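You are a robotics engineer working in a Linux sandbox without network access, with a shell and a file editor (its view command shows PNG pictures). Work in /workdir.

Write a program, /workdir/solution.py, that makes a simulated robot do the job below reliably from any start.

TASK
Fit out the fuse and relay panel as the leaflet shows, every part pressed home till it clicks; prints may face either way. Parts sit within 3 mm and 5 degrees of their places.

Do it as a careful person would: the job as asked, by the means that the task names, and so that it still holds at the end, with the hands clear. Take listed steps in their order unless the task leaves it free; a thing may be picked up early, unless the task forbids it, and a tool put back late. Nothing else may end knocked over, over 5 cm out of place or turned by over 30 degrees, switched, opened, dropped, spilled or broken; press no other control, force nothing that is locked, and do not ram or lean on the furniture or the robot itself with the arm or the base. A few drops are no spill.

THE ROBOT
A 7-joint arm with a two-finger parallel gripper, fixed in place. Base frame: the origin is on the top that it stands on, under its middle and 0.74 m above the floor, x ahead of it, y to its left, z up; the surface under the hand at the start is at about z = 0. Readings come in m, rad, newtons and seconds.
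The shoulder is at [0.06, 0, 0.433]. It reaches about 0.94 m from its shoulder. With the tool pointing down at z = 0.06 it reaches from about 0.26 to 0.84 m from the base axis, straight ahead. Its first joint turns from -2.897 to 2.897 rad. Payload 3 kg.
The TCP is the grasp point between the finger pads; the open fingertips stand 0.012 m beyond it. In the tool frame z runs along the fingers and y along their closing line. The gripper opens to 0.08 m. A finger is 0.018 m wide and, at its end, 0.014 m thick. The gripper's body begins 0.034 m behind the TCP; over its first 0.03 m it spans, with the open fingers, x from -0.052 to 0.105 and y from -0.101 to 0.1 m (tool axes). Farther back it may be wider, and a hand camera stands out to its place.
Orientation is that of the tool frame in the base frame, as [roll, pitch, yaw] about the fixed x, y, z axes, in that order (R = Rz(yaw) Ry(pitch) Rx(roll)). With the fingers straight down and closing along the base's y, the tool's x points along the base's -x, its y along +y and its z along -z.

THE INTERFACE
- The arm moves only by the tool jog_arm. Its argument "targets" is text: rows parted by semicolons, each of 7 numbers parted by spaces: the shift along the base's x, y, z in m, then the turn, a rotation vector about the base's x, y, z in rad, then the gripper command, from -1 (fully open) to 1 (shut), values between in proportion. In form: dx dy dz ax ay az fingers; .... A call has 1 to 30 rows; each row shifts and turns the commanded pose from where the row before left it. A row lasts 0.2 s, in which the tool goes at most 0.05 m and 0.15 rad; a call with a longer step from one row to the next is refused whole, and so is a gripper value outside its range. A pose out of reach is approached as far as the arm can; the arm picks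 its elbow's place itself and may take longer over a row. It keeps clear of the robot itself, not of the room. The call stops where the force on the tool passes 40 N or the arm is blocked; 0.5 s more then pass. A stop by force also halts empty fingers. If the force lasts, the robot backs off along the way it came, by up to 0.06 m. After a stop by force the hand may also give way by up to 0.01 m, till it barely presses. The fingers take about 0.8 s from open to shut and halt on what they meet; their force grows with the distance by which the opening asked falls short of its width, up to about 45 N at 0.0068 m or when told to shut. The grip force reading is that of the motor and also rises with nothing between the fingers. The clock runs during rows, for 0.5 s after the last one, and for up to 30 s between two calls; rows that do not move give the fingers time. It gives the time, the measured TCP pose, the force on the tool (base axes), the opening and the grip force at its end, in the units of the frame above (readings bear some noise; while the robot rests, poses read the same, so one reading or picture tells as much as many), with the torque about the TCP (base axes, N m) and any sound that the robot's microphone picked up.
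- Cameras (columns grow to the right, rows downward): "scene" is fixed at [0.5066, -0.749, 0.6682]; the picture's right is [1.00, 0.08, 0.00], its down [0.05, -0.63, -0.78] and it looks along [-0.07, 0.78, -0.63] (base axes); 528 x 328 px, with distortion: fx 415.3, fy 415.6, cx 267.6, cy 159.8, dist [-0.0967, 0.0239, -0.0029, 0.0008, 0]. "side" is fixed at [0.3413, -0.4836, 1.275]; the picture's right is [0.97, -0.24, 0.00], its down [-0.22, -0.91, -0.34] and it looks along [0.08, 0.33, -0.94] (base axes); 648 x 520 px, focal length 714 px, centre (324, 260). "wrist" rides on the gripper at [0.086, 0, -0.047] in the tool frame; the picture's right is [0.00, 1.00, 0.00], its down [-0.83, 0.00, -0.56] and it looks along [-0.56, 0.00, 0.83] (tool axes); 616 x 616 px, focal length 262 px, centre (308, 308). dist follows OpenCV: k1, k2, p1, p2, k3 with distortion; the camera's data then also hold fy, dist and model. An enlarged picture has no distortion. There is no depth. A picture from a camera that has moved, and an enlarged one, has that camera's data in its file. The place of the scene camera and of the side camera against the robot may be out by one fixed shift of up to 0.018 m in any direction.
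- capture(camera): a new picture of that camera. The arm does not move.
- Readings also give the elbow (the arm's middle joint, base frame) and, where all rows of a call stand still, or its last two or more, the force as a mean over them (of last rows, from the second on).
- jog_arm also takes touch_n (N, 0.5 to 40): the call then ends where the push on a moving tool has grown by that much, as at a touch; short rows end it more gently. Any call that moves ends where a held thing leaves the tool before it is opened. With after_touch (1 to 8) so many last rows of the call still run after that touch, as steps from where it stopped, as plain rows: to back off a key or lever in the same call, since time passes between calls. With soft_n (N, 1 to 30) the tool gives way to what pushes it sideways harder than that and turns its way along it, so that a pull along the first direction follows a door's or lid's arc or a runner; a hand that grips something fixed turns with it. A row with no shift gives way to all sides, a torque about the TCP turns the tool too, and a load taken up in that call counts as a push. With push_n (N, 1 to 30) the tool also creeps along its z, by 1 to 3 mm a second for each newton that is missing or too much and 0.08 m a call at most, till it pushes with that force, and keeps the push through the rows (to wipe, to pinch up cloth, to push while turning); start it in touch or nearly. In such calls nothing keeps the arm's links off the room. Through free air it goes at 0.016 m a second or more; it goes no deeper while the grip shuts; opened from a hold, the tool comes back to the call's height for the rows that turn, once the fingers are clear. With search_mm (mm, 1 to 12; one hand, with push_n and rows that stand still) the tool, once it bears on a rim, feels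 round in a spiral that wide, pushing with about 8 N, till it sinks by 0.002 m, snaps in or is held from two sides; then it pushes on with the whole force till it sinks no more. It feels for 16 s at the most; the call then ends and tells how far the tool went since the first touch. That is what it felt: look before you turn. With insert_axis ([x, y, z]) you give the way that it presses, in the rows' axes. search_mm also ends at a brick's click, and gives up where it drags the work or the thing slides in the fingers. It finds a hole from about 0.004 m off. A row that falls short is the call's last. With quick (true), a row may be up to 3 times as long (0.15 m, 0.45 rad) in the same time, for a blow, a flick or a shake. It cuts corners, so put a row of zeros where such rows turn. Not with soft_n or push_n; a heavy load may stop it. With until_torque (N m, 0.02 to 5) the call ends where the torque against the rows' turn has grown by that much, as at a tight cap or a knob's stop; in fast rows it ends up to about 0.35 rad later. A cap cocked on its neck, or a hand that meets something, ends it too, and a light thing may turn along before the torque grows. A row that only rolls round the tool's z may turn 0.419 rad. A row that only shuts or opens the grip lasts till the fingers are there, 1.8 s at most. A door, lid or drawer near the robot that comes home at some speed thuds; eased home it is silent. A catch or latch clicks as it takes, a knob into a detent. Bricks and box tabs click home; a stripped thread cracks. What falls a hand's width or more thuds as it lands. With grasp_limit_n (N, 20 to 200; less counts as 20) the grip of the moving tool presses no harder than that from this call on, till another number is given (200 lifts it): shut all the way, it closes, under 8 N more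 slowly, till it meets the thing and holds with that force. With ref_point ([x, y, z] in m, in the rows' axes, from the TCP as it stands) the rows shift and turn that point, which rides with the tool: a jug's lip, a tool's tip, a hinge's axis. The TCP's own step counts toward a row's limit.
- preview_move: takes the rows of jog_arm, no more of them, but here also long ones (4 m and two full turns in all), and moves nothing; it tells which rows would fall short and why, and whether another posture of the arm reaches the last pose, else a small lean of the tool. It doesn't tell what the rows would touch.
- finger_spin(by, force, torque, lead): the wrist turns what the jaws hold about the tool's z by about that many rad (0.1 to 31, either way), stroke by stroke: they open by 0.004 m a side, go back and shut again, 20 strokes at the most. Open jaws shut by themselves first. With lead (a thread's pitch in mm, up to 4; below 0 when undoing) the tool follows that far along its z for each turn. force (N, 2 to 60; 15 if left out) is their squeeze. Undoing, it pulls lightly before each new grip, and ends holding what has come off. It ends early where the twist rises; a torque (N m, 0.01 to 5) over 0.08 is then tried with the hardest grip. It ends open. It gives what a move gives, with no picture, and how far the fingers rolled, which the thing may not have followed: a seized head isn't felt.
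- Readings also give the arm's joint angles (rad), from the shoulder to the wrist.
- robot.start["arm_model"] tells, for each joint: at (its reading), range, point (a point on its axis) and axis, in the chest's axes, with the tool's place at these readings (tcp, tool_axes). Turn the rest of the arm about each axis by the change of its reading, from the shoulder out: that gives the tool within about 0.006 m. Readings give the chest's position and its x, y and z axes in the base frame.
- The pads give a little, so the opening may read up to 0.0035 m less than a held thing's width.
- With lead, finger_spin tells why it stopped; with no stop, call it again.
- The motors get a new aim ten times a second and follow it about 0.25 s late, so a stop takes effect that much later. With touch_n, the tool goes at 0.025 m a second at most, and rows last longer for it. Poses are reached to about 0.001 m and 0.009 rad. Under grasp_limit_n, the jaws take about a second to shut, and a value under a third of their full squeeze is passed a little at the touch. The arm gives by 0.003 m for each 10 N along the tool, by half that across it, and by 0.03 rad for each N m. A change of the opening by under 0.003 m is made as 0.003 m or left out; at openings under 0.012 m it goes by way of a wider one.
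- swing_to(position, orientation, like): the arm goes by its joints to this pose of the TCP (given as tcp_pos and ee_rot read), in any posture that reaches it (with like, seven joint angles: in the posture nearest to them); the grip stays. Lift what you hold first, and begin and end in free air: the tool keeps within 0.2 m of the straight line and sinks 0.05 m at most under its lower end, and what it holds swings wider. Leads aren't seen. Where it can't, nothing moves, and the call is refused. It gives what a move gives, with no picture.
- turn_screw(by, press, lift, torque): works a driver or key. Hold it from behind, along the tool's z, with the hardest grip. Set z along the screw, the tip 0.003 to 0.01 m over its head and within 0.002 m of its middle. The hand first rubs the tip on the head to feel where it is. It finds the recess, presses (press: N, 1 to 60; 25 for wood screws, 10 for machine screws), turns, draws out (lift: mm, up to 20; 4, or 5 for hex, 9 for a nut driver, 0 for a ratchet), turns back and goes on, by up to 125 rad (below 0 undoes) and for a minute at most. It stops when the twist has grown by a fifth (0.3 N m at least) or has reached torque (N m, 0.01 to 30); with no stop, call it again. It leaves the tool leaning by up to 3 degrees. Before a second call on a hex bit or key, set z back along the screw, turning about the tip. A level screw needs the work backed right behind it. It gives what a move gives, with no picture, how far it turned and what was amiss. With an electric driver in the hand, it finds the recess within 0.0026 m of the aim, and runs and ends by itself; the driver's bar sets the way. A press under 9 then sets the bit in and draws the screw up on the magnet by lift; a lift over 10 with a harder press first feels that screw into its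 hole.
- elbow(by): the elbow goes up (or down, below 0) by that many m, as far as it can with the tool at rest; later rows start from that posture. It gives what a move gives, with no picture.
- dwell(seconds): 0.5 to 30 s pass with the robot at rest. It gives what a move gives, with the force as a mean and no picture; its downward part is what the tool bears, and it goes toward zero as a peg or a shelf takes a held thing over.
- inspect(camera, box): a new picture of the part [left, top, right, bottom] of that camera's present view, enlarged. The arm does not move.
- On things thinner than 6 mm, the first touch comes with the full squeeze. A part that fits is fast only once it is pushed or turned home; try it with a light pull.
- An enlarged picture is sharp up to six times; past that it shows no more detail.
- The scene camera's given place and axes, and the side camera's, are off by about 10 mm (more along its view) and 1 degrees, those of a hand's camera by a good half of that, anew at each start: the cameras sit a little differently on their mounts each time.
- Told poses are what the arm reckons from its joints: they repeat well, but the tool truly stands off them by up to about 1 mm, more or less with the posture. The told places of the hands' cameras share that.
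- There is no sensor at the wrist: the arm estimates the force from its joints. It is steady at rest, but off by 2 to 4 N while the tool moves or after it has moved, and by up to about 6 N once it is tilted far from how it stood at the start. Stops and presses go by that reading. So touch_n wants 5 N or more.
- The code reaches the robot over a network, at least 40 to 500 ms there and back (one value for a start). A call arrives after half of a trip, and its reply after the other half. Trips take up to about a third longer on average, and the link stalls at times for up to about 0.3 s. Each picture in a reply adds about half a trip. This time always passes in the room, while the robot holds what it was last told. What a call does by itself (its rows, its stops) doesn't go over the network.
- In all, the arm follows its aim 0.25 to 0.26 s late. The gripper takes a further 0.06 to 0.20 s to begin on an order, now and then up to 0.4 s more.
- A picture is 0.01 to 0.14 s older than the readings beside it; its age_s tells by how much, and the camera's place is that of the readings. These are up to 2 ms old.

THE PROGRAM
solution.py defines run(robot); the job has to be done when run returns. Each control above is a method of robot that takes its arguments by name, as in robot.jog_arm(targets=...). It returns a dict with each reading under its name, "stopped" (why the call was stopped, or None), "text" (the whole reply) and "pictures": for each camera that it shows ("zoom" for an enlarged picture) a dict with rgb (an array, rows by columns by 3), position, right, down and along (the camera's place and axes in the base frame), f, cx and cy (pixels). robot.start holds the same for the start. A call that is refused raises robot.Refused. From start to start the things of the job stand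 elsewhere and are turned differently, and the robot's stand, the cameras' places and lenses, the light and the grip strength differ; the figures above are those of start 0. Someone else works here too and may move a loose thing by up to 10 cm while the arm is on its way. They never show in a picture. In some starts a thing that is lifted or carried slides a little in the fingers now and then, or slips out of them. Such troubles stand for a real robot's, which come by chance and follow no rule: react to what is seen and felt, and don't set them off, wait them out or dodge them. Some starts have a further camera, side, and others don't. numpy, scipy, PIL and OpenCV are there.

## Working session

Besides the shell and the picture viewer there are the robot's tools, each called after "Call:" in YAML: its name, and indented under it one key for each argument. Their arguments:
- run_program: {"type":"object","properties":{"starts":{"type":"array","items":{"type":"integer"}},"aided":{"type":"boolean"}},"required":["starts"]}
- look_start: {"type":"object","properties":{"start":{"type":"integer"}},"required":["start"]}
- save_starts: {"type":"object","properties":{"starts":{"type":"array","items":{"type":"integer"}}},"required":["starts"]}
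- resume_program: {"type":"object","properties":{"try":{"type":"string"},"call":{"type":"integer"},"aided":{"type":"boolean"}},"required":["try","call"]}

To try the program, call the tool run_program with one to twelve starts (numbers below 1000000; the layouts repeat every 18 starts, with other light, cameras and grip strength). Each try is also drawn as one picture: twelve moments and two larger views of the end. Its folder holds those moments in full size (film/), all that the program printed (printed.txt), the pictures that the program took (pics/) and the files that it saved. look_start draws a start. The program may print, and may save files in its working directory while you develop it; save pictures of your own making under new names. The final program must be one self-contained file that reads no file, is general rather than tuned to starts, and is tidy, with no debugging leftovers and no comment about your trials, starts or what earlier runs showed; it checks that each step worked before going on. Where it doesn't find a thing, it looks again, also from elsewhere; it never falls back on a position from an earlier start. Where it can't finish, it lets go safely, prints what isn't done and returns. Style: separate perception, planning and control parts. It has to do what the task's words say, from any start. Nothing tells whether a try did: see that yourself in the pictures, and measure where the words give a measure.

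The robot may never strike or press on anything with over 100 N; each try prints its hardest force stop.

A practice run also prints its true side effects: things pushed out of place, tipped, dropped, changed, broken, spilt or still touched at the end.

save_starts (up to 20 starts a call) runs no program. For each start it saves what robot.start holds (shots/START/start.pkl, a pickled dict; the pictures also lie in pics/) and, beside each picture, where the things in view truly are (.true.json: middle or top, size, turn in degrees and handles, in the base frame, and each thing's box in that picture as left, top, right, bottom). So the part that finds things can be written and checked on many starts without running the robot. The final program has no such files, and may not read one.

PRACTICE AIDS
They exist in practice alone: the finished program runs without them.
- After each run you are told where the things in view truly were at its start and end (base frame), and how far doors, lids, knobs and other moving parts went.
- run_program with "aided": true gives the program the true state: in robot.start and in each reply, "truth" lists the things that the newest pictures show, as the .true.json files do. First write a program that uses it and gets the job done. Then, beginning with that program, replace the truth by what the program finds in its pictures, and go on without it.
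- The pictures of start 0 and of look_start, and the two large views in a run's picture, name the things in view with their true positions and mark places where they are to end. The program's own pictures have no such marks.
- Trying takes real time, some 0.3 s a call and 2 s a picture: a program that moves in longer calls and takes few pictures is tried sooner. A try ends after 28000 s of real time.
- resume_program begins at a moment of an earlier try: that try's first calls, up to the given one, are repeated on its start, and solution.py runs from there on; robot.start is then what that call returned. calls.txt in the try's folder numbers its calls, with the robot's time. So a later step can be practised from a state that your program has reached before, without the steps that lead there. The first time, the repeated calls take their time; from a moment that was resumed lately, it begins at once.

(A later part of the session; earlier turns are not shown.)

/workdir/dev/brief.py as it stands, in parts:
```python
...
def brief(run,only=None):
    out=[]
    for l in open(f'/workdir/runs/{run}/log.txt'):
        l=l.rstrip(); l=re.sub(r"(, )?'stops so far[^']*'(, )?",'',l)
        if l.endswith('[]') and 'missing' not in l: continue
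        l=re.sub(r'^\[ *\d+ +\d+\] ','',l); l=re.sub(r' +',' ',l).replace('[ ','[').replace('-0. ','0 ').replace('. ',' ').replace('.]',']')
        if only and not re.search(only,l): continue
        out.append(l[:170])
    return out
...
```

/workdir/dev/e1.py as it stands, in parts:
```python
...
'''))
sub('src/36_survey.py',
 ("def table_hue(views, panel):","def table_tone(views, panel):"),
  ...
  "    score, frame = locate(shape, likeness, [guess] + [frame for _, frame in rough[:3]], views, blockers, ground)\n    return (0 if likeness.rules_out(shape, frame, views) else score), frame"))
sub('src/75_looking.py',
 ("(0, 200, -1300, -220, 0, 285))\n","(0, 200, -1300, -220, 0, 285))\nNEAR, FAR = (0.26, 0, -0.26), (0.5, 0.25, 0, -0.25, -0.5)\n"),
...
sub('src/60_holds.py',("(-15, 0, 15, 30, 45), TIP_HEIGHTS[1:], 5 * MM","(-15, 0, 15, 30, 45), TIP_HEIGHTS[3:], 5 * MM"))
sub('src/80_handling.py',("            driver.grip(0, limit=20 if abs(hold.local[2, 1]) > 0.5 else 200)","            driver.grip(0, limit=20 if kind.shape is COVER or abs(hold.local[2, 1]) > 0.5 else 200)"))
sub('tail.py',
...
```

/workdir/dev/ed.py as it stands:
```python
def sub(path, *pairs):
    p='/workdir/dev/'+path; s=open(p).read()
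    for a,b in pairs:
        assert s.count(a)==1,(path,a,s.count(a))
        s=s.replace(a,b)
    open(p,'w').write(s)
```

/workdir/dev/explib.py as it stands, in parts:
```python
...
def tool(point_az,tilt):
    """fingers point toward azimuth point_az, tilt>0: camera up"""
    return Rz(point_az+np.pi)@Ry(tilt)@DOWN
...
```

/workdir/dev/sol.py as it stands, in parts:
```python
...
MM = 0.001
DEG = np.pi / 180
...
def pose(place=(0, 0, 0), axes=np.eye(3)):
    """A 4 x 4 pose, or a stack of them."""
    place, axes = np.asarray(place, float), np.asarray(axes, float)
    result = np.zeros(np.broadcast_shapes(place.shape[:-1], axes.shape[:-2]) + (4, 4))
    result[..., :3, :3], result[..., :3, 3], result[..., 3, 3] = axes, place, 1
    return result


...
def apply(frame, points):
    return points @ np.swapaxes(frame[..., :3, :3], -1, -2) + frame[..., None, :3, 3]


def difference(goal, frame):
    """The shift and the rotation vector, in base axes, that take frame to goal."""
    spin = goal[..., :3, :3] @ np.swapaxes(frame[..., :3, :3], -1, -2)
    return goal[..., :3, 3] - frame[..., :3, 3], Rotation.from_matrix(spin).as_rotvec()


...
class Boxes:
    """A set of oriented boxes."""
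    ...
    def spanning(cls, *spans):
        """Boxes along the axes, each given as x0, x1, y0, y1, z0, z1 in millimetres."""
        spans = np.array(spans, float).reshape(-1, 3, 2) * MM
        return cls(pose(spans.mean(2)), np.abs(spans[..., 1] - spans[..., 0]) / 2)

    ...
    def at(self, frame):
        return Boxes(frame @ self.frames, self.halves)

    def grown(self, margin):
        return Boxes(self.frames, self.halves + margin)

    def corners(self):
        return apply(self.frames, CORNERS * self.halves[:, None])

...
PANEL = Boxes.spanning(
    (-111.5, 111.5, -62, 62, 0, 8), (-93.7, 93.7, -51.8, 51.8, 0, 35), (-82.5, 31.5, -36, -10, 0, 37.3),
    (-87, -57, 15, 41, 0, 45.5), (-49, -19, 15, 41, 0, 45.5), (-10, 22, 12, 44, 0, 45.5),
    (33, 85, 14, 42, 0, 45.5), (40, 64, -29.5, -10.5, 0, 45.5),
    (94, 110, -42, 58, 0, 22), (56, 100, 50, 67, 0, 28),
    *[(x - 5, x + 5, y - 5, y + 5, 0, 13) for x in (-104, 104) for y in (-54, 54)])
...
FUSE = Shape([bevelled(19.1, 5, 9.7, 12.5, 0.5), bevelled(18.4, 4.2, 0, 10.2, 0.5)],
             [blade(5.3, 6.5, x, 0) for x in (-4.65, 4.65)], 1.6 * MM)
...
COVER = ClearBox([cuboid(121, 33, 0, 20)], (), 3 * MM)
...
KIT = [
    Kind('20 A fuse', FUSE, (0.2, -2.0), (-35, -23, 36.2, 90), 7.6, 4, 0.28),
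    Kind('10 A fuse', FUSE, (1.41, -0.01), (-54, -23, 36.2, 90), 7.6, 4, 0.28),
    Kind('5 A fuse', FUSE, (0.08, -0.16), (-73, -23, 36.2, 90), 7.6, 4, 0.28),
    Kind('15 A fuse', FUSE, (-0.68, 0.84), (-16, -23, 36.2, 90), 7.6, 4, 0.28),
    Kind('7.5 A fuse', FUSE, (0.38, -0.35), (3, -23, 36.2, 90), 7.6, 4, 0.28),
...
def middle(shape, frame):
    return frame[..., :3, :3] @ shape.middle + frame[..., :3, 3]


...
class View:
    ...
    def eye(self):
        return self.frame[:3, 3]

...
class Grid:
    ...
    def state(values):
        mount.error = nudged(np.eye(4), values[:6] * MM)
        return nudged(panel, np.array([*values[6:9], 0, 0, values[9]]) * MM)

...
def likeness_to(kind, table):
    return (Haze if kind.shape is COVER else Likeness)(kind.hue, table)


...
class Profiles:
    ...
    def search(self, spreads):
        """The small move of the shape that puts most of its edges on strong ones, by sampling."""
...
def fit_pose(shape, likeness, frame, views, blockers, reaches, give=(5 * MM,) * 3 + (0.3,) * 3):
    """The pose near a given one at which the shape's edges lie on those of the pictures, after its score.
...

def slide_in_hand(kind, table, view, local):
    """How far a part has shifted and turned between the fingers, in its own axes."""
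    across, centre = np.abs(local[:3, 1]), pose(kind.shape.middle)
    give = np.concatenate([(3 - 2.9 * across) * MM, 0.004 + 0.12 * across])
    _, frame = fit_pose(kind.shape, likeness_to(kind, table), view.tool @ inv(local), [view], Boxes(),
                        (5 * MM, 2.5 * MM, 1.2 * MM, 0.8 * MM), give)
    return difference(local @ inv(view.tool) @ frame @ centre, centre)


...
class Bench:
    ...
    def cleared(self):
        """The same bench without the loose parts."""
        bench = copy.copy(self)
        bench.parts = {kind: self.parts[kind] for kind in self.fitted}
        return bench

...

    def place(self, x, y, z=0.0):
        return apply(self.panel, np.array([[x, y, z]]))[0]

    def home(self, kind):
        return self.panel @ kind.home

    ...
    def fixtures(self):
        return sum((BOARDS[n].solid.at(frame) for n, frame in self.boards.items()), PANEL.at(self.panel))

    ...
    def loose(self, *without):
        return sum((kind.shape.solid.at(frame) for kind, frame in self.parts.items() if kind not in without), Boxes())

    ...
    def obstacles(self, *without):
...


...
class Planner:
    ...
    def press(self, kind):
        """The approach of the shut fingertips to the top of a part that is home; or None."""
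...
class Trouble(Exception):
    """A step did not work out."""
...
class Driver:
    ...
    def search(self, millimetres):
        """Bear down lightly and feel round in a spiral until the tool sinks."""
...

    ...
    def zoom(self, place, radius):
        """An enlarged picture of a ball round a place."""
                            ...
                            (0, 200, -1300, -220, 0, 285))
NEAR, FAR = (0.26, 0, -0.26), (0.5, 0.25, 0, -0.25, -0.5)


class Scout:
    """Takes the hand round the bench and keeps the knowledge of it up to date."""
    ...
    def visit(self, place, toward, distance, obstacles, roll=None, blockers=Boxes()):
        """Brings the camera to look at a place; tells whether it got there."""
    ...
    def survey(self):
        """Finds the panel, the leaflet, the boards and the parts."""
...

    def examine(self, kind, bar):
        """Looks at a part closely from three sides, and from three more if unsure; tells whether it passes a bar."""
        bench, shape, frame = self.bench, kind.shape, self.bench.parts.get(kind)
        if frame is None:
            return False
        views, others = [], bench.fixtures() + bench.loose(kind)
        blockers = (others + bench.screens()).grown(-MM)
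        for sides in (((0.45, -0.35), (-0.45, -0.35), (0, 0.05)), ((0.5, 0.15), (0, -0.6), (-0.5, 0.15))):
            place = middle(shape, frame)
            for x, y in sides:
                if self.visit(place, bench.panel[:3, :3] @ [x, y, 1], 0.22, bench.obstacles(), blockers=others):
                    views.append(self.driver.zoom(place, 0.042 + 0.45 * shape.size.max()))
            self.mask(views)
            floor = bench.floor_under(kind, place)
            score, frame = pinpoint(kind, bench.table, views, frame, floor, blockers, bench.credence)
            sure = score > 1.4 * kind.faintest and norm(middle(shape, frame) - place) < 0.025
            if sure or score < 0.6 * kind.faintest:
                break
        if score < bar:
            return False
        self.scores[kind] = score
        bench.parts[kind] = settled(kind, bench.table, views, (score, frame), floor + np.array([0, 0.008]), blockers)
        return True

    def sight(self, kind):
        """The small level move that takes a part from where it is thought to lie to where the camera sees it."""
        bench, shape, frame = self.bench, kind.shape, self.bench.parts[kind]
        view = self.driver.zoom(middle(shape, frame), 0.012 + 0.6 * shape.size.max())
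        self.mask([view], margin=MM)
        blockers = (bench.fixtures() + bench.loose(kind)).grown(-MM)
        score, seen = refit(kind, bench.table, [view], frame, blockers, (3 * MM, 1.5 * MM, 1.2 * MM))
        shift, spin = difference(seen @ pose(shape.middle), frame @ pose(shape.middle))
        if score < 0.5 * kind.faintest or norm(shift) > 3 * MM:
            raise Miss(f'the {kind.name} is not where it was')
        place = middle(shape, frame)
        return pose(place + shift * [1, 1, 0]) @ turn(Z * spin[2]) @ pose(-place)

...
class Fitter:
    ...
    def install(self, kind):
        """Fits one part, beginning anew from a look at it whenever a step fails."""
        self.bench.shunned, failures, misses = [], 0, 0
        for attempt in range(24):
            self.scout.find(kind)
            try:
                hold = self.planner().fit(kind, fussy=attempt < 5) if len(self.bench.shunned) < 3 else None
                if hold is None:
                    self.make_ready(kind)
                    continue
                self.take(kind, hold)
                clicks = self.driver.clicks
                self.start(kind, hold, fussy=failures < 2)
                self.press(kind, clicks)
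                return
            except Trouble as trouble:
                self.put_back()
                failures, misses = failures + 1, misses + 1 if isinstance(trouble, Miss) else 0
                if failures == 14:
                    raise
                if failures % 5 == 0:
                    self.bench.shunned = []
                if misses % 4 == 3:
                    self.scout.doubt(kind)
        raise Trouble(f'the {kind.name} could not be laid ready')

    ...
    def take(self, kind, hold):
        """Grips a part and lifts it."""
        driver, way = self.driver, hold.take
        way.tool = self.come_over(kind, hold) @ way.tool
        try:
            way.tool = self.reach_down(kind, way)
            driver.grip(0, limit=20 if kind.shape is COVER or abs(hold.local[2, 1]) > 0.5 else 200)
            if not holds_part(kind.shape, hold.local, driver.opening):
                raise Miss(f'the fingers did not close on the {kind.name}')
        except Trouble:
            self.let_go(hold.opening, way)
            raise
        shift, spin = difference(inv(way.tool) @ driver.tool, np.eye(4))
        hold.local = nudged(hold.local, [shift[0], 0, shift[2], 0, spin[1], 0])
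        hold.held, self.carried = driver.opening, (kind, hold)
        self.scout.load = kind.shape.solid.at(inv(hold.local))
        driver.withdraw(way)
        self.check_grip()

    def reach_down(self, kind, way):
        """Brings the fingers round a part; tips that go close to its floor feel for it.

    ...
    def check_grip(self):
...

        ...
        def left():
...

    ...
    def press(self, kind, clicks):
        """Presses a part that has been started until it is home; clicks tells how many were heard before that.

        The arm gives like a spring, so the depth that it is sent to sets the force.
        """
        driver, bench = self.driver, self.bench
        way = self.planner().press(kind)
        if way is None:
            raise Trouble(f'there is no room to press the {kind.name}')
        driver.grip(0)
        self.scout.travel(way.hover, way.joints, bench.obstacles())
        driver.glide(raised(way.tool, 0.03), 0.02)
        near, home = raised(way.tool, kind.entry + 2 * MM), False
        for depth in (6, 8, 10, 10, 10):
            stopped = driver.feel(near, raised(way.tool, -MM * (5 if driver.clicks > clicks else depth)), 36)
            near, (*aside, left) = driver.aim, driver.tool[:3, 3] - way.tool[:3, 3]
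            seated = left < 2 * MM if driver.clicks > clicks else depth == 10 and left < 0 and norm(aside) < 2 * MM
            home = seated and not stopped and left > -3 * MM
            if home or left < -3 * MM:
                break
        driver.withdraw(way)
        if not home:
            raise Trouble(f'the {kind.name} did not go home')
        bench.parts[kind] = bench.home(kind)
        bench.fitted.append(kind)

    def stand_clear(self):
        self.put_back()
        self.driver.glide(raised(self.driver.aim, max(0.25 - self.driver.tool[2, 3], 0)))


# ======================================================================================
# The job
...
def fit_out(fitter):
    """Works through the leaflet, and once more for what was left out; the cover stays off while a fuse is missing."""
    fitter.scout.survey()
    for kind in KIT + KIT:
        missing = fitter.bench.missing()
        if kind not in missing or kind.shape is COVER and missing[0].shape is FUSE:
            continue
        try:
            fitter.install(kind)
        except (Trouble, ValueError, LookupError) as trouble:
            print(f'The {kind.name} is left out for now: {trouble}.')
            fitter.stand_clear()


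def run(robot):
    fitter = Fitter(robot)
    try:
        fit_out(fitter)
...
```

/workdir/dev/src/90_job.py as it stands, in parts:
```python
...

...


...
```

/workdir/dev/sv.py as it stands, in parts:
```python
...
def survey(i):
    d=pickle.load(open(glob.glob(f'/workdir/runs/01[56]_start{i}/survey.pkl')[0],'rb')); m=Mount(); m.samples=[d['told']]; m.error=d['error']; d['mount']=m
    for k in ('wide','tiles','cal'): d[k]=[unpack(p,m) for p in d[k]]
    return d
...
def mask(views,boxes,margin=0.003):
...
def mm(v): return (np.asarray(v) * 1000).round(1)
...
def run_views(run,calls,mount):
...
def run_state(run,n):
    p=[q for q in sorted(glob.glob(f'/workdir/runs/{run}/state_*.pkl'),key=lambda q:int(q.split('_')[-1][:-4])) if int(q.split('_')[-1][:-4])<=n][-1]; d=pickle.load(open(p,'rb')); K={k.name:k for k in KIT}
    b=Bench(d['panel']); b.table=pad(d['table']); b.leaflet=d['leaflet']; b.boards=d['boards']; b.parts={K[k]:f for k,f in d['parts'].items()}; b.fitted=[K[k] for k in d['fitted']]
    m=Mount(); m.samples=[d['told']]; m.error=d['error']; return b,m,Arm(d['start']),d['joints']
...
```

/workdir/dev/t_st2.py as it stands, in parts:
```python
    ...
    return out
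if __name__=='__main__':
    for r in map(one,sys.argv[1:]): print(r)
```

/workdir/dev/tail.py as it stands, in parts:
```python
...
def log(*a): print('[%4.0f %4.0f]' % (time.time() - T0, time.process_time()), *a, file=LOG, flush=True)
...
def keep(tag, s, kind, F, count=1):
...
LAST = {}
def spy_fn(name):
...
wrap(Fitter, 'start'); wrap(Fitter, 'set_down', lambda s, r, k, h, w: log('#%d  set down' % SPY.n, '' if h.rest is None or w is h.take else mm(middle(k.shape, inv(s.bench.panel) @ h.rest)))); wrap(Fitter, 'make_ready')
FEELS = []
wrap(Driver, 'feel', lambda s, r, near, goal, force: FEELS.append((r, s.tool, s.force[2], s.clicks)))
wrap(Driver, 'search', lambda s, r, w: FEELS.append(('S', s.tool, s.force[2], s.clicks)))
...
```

```bash
cd /workdir/dev; cat > t_rev.py <<'E'
from sv import *
import re,multiprocessing as mp
cv2.setNumThreads(1)
def seat(kind,b,views):
    shape=kind.shape; home=b.home(kind)
    blockers=(PANEL.at(b.panel)+b.cleared().loose(kind)).grown(-0.5*MM)
    score,F=fit_pose(shape,likeness_to(kind,b.table),home,views,blockers,(5*MM,2.5*MM,1.2*MM))
    top=np.array([[0,0,shape.corners[:,2].max()]])
    d=(apply(inv(home)@F,top)-top)[0]; spin=difference(inv(home)@F,np.eye(4))[1]
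    return score,d,spin
def one(run):
    out=[]
    for l in open(f'/workdir/runs/{run}/log.txt'):
        m=re.search(r'#(\d+)  panel',l)
        if not m: continue
        n=int(m.group(1)); b,mt,arm,q=run_state(run,n)
        try: v,=run_views(run,[n],mt)
        except Exception as e: continue
        v.opening=0.02; mask([v],Boxes.spanning((-30,30,-25,25,-10,40)).at(v.tool))
        for k in b.fitted:
            if k.shape is FUSE and KIT[6] in b.fitted: continue
            s,d,sp=seat(k,b,[v]); out.append((run,n,k.name,s,*mm(d),*(sp/DEG)))
    return out
if __name__=='__main__':
    runs=[d.split('/')[-1] for g in sys.argv[1].split(',') for d in sorted(glob.glob('/workdir/runs/'+g)) if glob.glob(d+'/state_*')]
    with mp.Pool(2) as p: R=sum(p.map(one,runs,1),[])
    pickle.dump(R,open('/tmp/rev.pkl','wb'))
    np.set_printoptions(precision=2,suppress=True,linewidth=200)
    for k in KIT:
        A=np.array([r[3:] for r in R if r[2]==k.name and not (r[0].endswith('1029') and k is KIT[1])])
        if len(A): print(k.name,len(A),'score',np.percentile(A[:,0],[0,5,25,50]),'shift',np.percentile(norm(A[:,1:4],axis=1),[50,90,97,100]),'spin',np.percentile(norm(A[:,4:],axis=1),[50,90,97,100]))
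    for r in R:
        if r[0].endswith('1029') and r[2]==KIT[1].name: print(r[:3],np.round(r[3:],2))
E
OMP_NUM_THREADS=1 python3 t_rev.py '040*,038*'
```

```text
20 A fuse 75 score [0.   0.   0.   0.33] shift [1.39 2.96 3.4  3.87] spin [15.73 25.76 28.01 35.93]
10 A fuse 61 score [0.   0.   0.   0.23] shift [2.22 3.41 4.59 5.98] spin [12.44 25.55 29.21 43.27]
5 A fuse 48 score [0.  0.  0.  0.2] shift [1.37 4.96 5.84 8.02] spin [14.19 36.97 44.83 47.84]
15 A fuse 36 score [0.   0.   0.   0.05] shift [0.65 2.31 3.5  5.09] spin [ 4.68 19.19 23.09 29.96]
7.5 A fuse 23 score [0. 0. 0. 0.] shift [0.   1.4  2.17 2.26] spin [ 0.   14.31 17.78 19.55]
30 A fuse 11 score [0. 0. 0. 0.] shift [0.   3.17 3.62 3.81] spin [ 0.    6.49 13.53 16.54]
fuse cover 60 score [0.   0.   0.02 0.11] shift [0.94 2.22 3.06 5.34] spin [0.95 3.17 4.86 8.2 ]
starter relay 48 score [0.   0.   0.   0.02] shift [0.42 2.61 3.24 7.65] spin [ 0.3   6.6   9.83 13.73]
lamp relay 36 score [0.   0.   0.   0.19] shift [1.12 2.82 3.29 5.04] spin [ 1.64  4.36  6.69 11.11]
flasher unit 26 score [0.   0.   0.2  0.26] shift [0.93 3.22 4.39 5.76] spin [ 0.78  7.06 10.12 13.23]
ignition unit 17 score [0.   0.   0.02 0.31] shift [1.07 2.5  3.62 3.94] spin [0.61 1.74 2.53 2.67]
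diode block 8 score [0.   0.   0.   0.42] shift [0.75 1.23 1.37 1.42] spin [0.96 1.75 2.04 2.16]
```

```bash
cd /workdir/dev; cp -r src src_040; python3 - <<'E'
from ed import sub
sub('src/36_survey.py',
('''def slide_in_hand(''','''def sits_right(kind, table, views, home, blockers):
    """Whether a part shows in its seat, neither proud of it nor askew."""
    shape = kind.shape
    score, frame = fit_pose(shape, likeness_to(kind, table), home, views, blockers, (5 * MM, 2.5 * MM, 1.2 * MM))
    shift, spin = difference(inv(home) @ frame @ pose(shape.middle), pose(shape.middle))
    return score > 0.5 * kind.faintest and norm(shift) < 2.5 * MM and norm(spin[:2]) < 12 * DEG


def slide_in_hand('''))
sub('src/75_looking.py',
('''NEAR, FAR = (0.26, 0, -0.26), (0.5, 0.25, 0, -0.25, -0.5)
''','''NEAR, FAR = (0.26, 0, -0.26), (0.5, 0.25, 0, -0.25, -0.5)
SIDES = ((0.45, -0.35), (-0.45, -0.35), (0, 0.05)), ((0.5, 0.15), (0, -0.6), (-0.5, 0.15))
'''),
('''    def examine(self, kind, bar):
''','''    def close_views(self, place, radius, sides, blockers=Boxes()):
        """Enlarged pictures of a ball round a place, from those of some sides that the camera can get to."""
        bench = self.bench
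        views = [self.driver.zoom(place, radius) for x, y in sides
                 if self.visit(place, bench.panel[:3, :3] @ [x, y, 1], 0.22, bench.obstacles(), blockers=blockers)]
        self.mask(views)
        return views

    def examine(self, kind, bar):
'''),
('''        for sides in (((0.45, -0.35), (-0.45, -0.35), (0, 0.05)), ((0.5, 0.15), (0, -0.6), (-0.5, 0.15))):
            place = middle(shape, frame)
            for x, y in sides:
                if self.visit(place, bench.panel[:3, :3] @ [x, y, 1], 0.22, bench.obstacles(), blockers=others):
                    views.append(self.driver.zoom(place, 0.042 + 0.45 * shape.size.max()))
            self.mask(views)
''','''        for sides in SIDES:
            place = middle(shape, frame)
            views += self.close_views(place, 0.042 + 0.45 * shape.size.max(), sides, others)
'''),
('''    def sight(self, kind):
''','''    def astray(self, kinds):
        """Those of some fitted parts that are not seen to sit right, either from three sides or from three others."""
        bench = self.bench
        for sides in SIDES:
            if kinds:
                places = np.array([middle(kind.shape, bench.home(kind)) for kind in kinds])
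                centre = (places.min(axis=0) + places.max(axis=0)) / 2
                radius = max(norm(place - centre) + 0.5 * kind.shape.size.max() for kind, place in zip(kinds, places))
                views = self.close_views(centre, radius + 0.025, sides)
                kinds = [kind for kind in kinds if views and not sits_right(
                    kind, bench.table, views, bench.home(kind), (bench.fixtures() + bench.loose(kind)).grown(-0.5 * MM))]
        return kinds

    def sight(self, kind):
'''))
sub('src/40_bench.py',
('''    def place(self, x, y, z=0.0):
''','''    def on_show(self):
        """The fitted parts that are not under the cover."""
        covered = COVER in [kind.shape for kind in self.fitted]
        return [kind for kind in self.fitted if not (covered and kind.shape is FUSE)]

    def place(self, x, y, z=0.0):
'''))
sub('src/80_handling.py',
('''                self.press(kind, clicks)
                return
''','''                self.press(kind, clicks)
                self.bench.parts[kind] = self.bench.home(kind)
                self.bench.fitted.append(kind)
                return
'''),
('''            raise Trouble(f'the {kind.name} did not go home')
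        bench.parts[kind] = bench.home(kind)
        bench.fitted.append(kind)
''','''            raise Trouble(f'the {kind.name} did not go home')

    def review(self):
        """Looks the fitted parts over. One that is off its seat is pressed again, and counts as loose if it stays so."""
        for kind in self.scout.astray(self.bench.on_show()):
            with contextlib.suppress(Trouble):
                self.press(kind, -1)
            if self.scout.astray([kind]):
                self.bench.fitted.remove(kind)
'''),
('''            self.check_grip()
            if left() < (min''','''            self.check_grip()
            if norm(driver.tool[:2, 3] - tool[:2, 3]) > 4.3 * MM:
                break
            if left() < (min'''))
sub('src/90_job.py',
('''    """Works through the leaflet, and once more for what was left out; the cover stays off while a fuse is missing."""
    fitter.scout.survey()
    for kind in KIT + KIT:
        missing = fitter.bench.missing()
        if kind not in missing or kind.shape is COVER and missing[0].shape is FUSE:
            continue
        try:
            fitter.install(kind)
        except (Trouble, ValueError, LookupError) as trouble:
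            print(f'The {kind.name} is left out for now: {trouble}.')
''','''    """Works through the leaflet, and once more for what was left out; the cover stays off while a fuse is missing."""
    fitter.scout.survey()
    setbacks = dict.fromkeys(KIT, 0)
    for _ in range(2 * len(KIT)):
        missing = fitter.bench.missing()
        due = [kind for kind in missing if kind.shape is not COVER or missing[0].shape is not FUSE]
        kind = min(due, key=setbacks.get, default=None)
        if kind is None or setbacks[kind] == 2:
            return
        try:
            fitter.install(kind)
            fitter.review()
        except (Trouble, ValueError, LookupError) as trouble:
            print(f'The {kind.name} is left out for now: {trouble}.')
            setbacks[kind] += 1
'''))
sub('tail.py',
('''FEELS = []
''','''_sits = sits_right
def sits_right(kind, table, views, home, blockers):
    r = _sits(kind, table, views, home, blockers); sc, F = LAST['fit_pose']
    SEAT.append('%s%s %.2f %s %.0f' % ('' if r else 'BAD ', kind.name[:6], sc, mm(middle(kind.shape, inv(home) @ F) - kind.shape.middle), norm(difference(inv(home) @ F, np.eye(4))[1][:2]) / DEG))
    return r
SEAT = []; spy_fn('fit_pose'); ACT = False
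_close = Scout.close_views
def close_views(s, *a, **k):
    r = _close(s, *a, **k)
    if s.reviewing and r: keep('review', s, None, None, len(r)); state(s)
    return r
Scout.close_views = close_views; Scout.reviewing = False
_astray = Scout.astray
def astray(s, kinds):
    del SEAT[:]; s.reviewing = True
    r = _astray(s, kinds); s.reviewing = False
    log('#%d  review' % SPY.n, 'ASTRAY %s' % [k.name for k in r] if r else '', '; '.join(SEAT))
    return r if ACT else []
Scout.astray = astray
FEELS = []
'''))
E
python3 build.py tail.py; awk 'length>120' sol.py; python3 -c "import sol"; cat src/55_views.py
```

```text
                    kind, bench.table, views, bench.home(kind), (bench.fixtures() + bench.loose(kind)).grown(-0.5 * MM))]
        """Looks the fitted parts over. One that is off its seat is pressed again, and counts as loose if it stays so."""
# ======================================================================================
# Planning: postures and places to look from
# ======================================================================================

def best_posture(arm, goals, costs, hand, obstacles, joints_now, inertia=0.2, margin=0.02):
    """The cheapest goal that the arm reaches with room to spare: the goal and the joints."""
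    free = np.flatnonzero(obstacles.clearance(hand, goals) >= margin)
    free = free[np.argsort(costs[free])]
    for batch in np.array_split(free, len(free) // 80 + 1):
        if not len(batch):
            continue
        index, joints = arm.postures(goals[batch])
        if len(index):
            total = (costs[batch[index]] + 0.5 * arm.strain(joints) + inertia * norm(joints - joints_now, axis=1)
                     + np.where(arm.clearance(joints, obstacles) >= margin, 0, np.inf))
            if np.isfinite(total.min()):
                return goals[batch[index[total.argmin()]]], joints[total.argmin()]
    return None


def lookouts(place, toward, distance, mount, blockers, roll=None):
    """Tool poses from which the camera sees a place, clear of the fingers, and their costs.

    The wish is a camera at that distance in the direction toward, seen from the place.
    """
    goals, costs = [], []
    around = np.arange(8) * np.pi / 4
    leans = [(0, 0)] + [(lean * DEG, side) for lean in (12, 25, 40) for side in around]
    rolls = np.arange(12) * np.pi / 6
    aside = unit(np.cross(toward, X if abs(toward[0]) < 0.9 else Y))
    for lean, side in leans:
        ray = -Rotation.from_rotvec(lean * Rotation.from_rotvec(toward * side).apply(aside)).apply(toward)
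        screened = blockers.grown(0.008).block((place - ray * 0.04)[None], -ray[None])[0]
        ups = np.stack([np.cos(rolls), np.sin(rolls), 0 * rolls], axis=1)
        rights = unit(np.cross(ups, ray))
        axes = np.stack([rights, np.cross(ray, rights), np.broadcast_to(ray, rights.shape)], axis=2)
        for stretch in (1, 1.35):
            cameras = pose(place - ray * distance * stretch, axes) @ turn(-X * 17 * DEG)
            goals.append(cameras @ inv(mount))
            unwished = 0 * rolls if roll is None else 0.8 * np.abs(wrapped(rolls - roll))
            costs.append(3 * lean + 2 * (stretch - 1) + 4 * screened + unwished + 0.5 * (1 + goals[-1][:, 2, 2]))
    return np.concatenate(goals), np.concatenate(costs)
```

```bash
cd /workdir/dev; ls src; wc -l src/*.py; awk 'length>120{print FILENAME": "FNR": "$0}' src/*.py; cat build.py; cat tail.py
```

```text
00_head.py
10_geometry.py
15_shape.py
20_kit.py
30_view.py
32_scene.py
34_fit.py
36_survey.py
40_bench.py
50_arm.py
55_views.py
60_holds.py
70_driver.py
75_looking.py
80_handling.py
90_job.py
    15 src/00_head.py
   154 src/10_geometry.py
    88 src/15_shape.py
   108 src/20_kit.py
   164 src/30_view.py
   120 src/32_scene.py
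   281 src/34_fit.py
   176 src/36_survey.py
    80 src/40_bench.py
   178 src/50_arm.py
    42 src/55_views.py
   351 src/60_holds.py
   112 src/70_driver.py
   269 src/75_looking.py
   274 src/80_handling.py
    32 src/90_job.py
  2444 total
src/75_looking.py: 240:                     kind, bench.table, views, bench.home(kind), (bench.fixtures() + bench.loose(kind)).grown(-0.5 * MM))]
src/80_handling.py: 265:         """Looks the fitted parts over. One that is off its seat is pressed again, and counts as loose if it stays so."""
import sys,glob,os
def text(tail=None,skip=()):
    parts=[open(f).read().rstrip('\n') for f in sorted(glob.glob('/workdir/dev/src/*.py')) if not any(s in f for s in skip)]
    if tail: parts.append(open(tail).read().rstrip('\n'))
    return '\n\n\n'.join(parts)+'\n'
if __name__=='__main__':
    open('/workdir/dev/sol.py','w').write(text())
    if len(sys.argv)>1: open('/workdir/solution.py','w').write(text(None if sys.argv[1]=='final' else sys.argv[1]))
import pickle, time, os, resource
LOG = open('log.txt', 'w'); T0 = time.time()
np.set_printoptions(suppress=True, linewidth=200, precision=4)
cv2.setNumThreads(1)
def log(*a): print('[%4.0f %4.0f]' % (time.time() - T0, time.process_time()), *a, file=LOG, flush=True)
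def pack(v):
    return dict(rgb=cv2.imencode('.png', v.rgb)[1], told=v.told, focal=v.focal, centre=v.centre, tool=v.tool, opening=v.opening)
import traceback
NAMES = dict(zip([k.name for k in KIT], ['twenty amp fuse','ten amp fuse','five amp fuse','fifteen amp fuse','seven and a half amp fuse','thirty amp fuse','fuse cover','starter relay','lamp relay','flasher unit','ignition unit','diode block','test port bung']))
TRUTH = {}
CALLS = open('calls2.txt', 'w')
class Spy:
    def __init__(s, robot): s.robot = robot; s.n = 0; s.start = robot.start; s.Refused = robot.Refused
    def __getattr__(s, name):
        f = getattr(s.robot, name)
        def call(**k):
            s.n += 1
            try: r = f(**k)
            except s.Refused as e:
                log('#%d REFUSED' % s.n, name, np.round(k.get('like', 0), 2), e); raise
            for t in r.get('truth') or []: TRUTH[t['name']] = t
            if 'tcp_pos' in r:
                kk = {a: (b.split(';')[0] + ' x%d' % (b.count(';') + 1) if a == 'targets' else b) for a, b in k.items() if a not in ('like', 'position', 'orientation')}
                extra = [l for l in r['text'].splitlines() if l.split(':')[0] not in ('t', 'tcp_pos', 'ee_rot', 'ft_force', 'ft_torque', 'grip_width', 'finger_force', 'joint angles', 'elbow', 'chest position', 'chest axes') and not l.startswith(('joints allow', 'stops so far'))]
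                print(s.n, r['t'], name, kk, r['tcp_pos'], r['ee_rot'], 'F', r['ft_force'], 'w', r['grip_width'], r['finger_force'], 'q', r['joint angles'], np.round(k.get('like', 0), 2).tolist(), extra, file=CALLS, flush=True)
                odd = [l for l in extra if 'changed by as much as was asked' not in l and not l.startswith(('mean', 'heard: snap'))]
                if odd and name in ('jog_arm', 'swing_to'): log('#%d' % s.n, name, [l[:110] for l in odd])
            return r
        return call
def mm(v): return (np.asarray(v) * 1000).round(1)
def vec(F): return np.concatenate([mm(F[:3, 3]), np.degrees(Rotation.from_matrix(F[:3, :3]).as_rotvec()).round(1)])
def centre(shape, F): return apply(F, ((shape.corners.min(0) + shape.corners.max(0)) / 2)[None])[0]
def versus(kind, F):
    t = TRUTH.get(NAMES[kind.name])
    return '' if t is None else 'err %s tilt %.0f/%s' % (mm(centre(kind.shape, F) - t['centre']), np.degrees(np.arccos(np.clip(F[2, 2], -1, 1))), t.get('tilt'))
def wrap(cls, name, after=None, before=None):
    f = getattr(cls, name)
    def g(s, *a, **k):
        if before: before(s, *a, **k)
        try: r = f(s, *a, **k)
        except Trouble as e:
            if not hasattr(e, 'seen'): log('#%d  %s TROUBLE' % (SPY.n, name), e)
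            e.seen = 1; raise
        except Exception:
            log('#%d  %s CRASH' % (SPY.n, name), traceback.format_exc()[-700:]); raise
        if after: after(s, r, *a, **k)
        return r
    setattr(cls, name, g)
Driver.force = property(lambda s: np.array(s.reply['ft_force']))
_zoom = Driver.zoom
RECENT = []
def zoom(s, *a):
    s.last = _zoom(s, *a); RECENT.append(pack(s.last)); del RECENT[:-24]; return s.last
Driver.zoom = zoom
def keep(tag, s, kind, F, count=1):
    pickle.dump(dict(tag=tag, kind=kind and kind.name, F=F, view=RECENT[-1], views=RECENT[-count:], error=s.driver.mount.error, table=s.bench.table, truth=kind and TRUTH.get(NAMES[kind.name])), open('shot_%03d_%s.pkl' % (SPY.n, tag), 'wb'))
LAST = {}
def spy_fn(name):
    f = globals()[name]
    def g(*a, **k):
        LAST[name + '_args'] = a; LAST[name] = f(*a, **k); return LAST[name]
    globals()[name] = g
for _n in ('pinpoint', 'slide_in_hand', 'refit'): spy_fn(_n)
wrap(Scout, 'travel'); wrap(Scout, 'find'); wrap(Scout, 'survey', lambda s, r: log('#%d surveyed' % SPY.n, vec(s.driver.mount.error)))
def stock(s, r, *a):
    log('#%d stock' % SPY.n, len(s.bench.boards), 'missing', [k.name for k in KIT if k not in s.bench.parts], 'off', [k.name for k, F in s.bench.parts.items() if NAMES[k.name] in TRUTH and norm(centre(k.shape, F) - TRUTH[NAMES[k.name]]['centre']) > 0.012])
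    keep('stock', s, None, None, len(a[0])); state(s)
wrap(Scout, 'take_stock', stock); wrap(Scout, 'doubt', None, lambda s, k: log('#%d DOUBT' % SPY.n, k.name))
def examined(s, r, k, bar):
    if k not in s.bench.parts: return
    log('#%d examine' % SPY.n, k.name, r, '%.2f' % LAST['pinpoint'][0], mm(middle(k.shape, inv(s.bench.panel) @ s.bench.parts[k])), s.bench.parts[k][2, :3].round(2), versus(k, s.bench.parts[k]))
    keep('examine', s, k, (LAST['pinpoint_args'][3], s.bench.parts[k]), len(LAST['pinpoint_args'][2]))
wrap(Scout, 'examine', examined)
wrap(Scout, 'sight', lambda s, r, k: log('#%d  sight %.2f' % (SPY.n, LAST['refit'][0]), mm(middle(k.shape, r @ s.bench.parts[k]) - middle(k.shape, s.bench.parts[k])), vec(r)[5]))
wrap(Scout, 'sight_panel', lambda s, r: log('#%d  panel' % SPY.n, vec(inv(s.bench.panel @ pose(Z * DECK)) @ r @ s.bench.panel @ pose(Z * DECK))))
wrap(Scout, 'has_slid', lambda s, r, k, l: (log('#%d  held' % SPY.n, r, mm(LAST['slide_in_hand'][0]), (LAST['slide_in_hand'][1] / DEG).round(1), versus(k, s.driver.last.tool @ inv(l))), keep('held', s, k, s.driver.last.tool @ inv(l))))
wrap(Fitter, 'reach_down', lambda s, r, k, way: log('#%d  down' % SPY.n, mm(r[2, 3] - way.tool[2, 3]), vec(inv(r) @ s.driver.tool)))
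wrap(Fitter, 'come_over')
wrap(Fitter, 'take', lambda s, r, k, h: log('#%d  took %.1f of %.1f' % (SPY.n, h.held * 1000, h.width * 1000)), lambda s, k, h: log('#%d take' % SPY.n, k.name, 'move' if h.rest is not None else 'FIT', 'cost %.1f lean %.0f->%.0f' % (h.cost, lean_of(h.tool) / DEG, lean_of(h.leave.tool) / DEG), 'closing', h.local[:3, 1].round(), mm(h.local[:3, 3])))
wrap(Fitter, 'slide', lambda s, r, k, h: log('#%d  slid to' % SPY.n, mm(middle(k.shape, inv(s.bench.panel) @ h.rest))), lambda s, k, h: log('#%d slide' % SPY.n, k.name, 'lean %.0f' % (lean_of(h.tool) / DEG), mm(h.slide[-1])))
wrap(Fitter, 'start'); wrap(Fitter, 'set_down', lambda s, r, k, h, w: log('#%d  set down' % SPY.n, '' if h.rest is None or w is h.take else mm(middle(k.shape, inv(s.bench.panel) @ h.rest)))); wrap(Fitter, 'make_ready')
_sits = sits_right
def sits_right(kind, table, views, home, blockers):
    r = _sits(kind, table, views, home, blockers); sc, F = LAST['fit_pose']
    SEAT.append('%s%s %.2f %s %.0f' % ('' if r else 'BAD ', kind.name[:6], sc, mm(middle(kind.shape, inv(home) @ F) - kind.shape.middle), norm(difference(inv(home) @ F, np.eye(4))[1][:2]) / DEG))
    return r
SEAT = []; spy_fn('fit_pose'); ACT = False
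_close = Scout.close_views
def close_views(s, *a, **k):
    r = _close(s, *a, **k)
    if s.reviewing and r: keep('review', s, None, None, len(r)); state(s)
    return r
Scout.close_views = close_views; Scout.reviewing = False
_astray = Scout.astray
def astray(s, kinds):
    del SEAT[:]; s.reviewing = True
    r = _astray(s, kinds); s.reviewing = False
    log('#%d  review' % SPY.n, 'ASTRAY %s' % [k.name for k in r] if r else '', '; '.join(SEAT))
    return r if ACT else []
Scout.astray = astray
FEELS = []
wrap(Driver, 'feel', lambda s, r, near, goal, force: FEELS.append((r, s.tool, s.force[2], s.clicks)))
wrap(Driver, 'search', lambda s, r, w: FEELS.append(('S', s.tool, s.force[2], s.clicks)))
_enter = Fitter.enter
def enter(s, kind, tool):
    del FEELS[:]; c = s.driver.clicks
    try: _enter(s, kind, tool)
    finally: log('#%d  enter' % SPY.n, *['%s%s F%.0f%s' % ({True: '!', False: '', 'S': 'S'}[r], mm((t[:3, 3] - tool[:3, 3]) @ np.transpose([unit(np.cross(tool[:3, 1], Z)), tool[:3, 1], Z])), f, 'c' * (k - c)) for r, t, f, k in FEELS])
Fitter.enter = enter
_push_on = Fitter.push_on
def push_on(s, tool):
    del FEELS[:]; c = s.driver.clicks
    try: _push_on(s, tool)
    finally: log('#%d  push' % SPY.n, *['%s%s F%.0f%s' % ('!' * r, mm((t[:3, 3] - tool[:3, 3]) @ np.transpose([unit(np.cross(tool[:3, 1], Z)), tool[:3, 1], Z])), f, 'c' * (k - c)) for r, t, f, k in FEELS], s.driver.force)
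Fitter.push_on = push_on
_press = Fitter.press
def press(s, kind, c):
    del FEELS[:]
    try: _press(s, kind, c); log('#%d DONE' % SPY.n, kind.name)
    except Trouble as e: log('#%d  press TROUBLE' % SPY.n, e); raise
    finally: log('#%d  press' % SPY.n, *['%s%.1f F%.0f%s' % ('!' * r, 1000 * (t[2, 3] - 0.012 - (s.bench.home(kind)[2, 3] + kind.shape.corners[:, 2].max())), f, 'c' * (k - c)) for r, t, f, k in FEELS])
Fitter.press = press
def state(s):
    b = s.bench
    pickle.dump(dict(n=SPY.n, panel=b.panel, table=b.table, leaflet=b.leaflet, boards=b.boards, parts={k.name: f for k, f in b.parts.items()}, fitted=[k.name for k in b.fitted], error=s.driver.mount.error, told=s.driver.mount.told(), joints=s.driver.joints, start={k: v for k, v in SPY.start.items() if k != 'pictures'}), open('state_%03d.pkl' % SPY.n, 'wb'))
wrap(Fitter, 'planner', None, state)
_run = run
def run(robot):
    global SPY
    SPY = Spy(robot)
    try: _run(SPY)
    except Exception: log(traceback.format_exc()[-900:])
    log('end', SPY.n, resource.getrusage(0).ru_maxrss)
```

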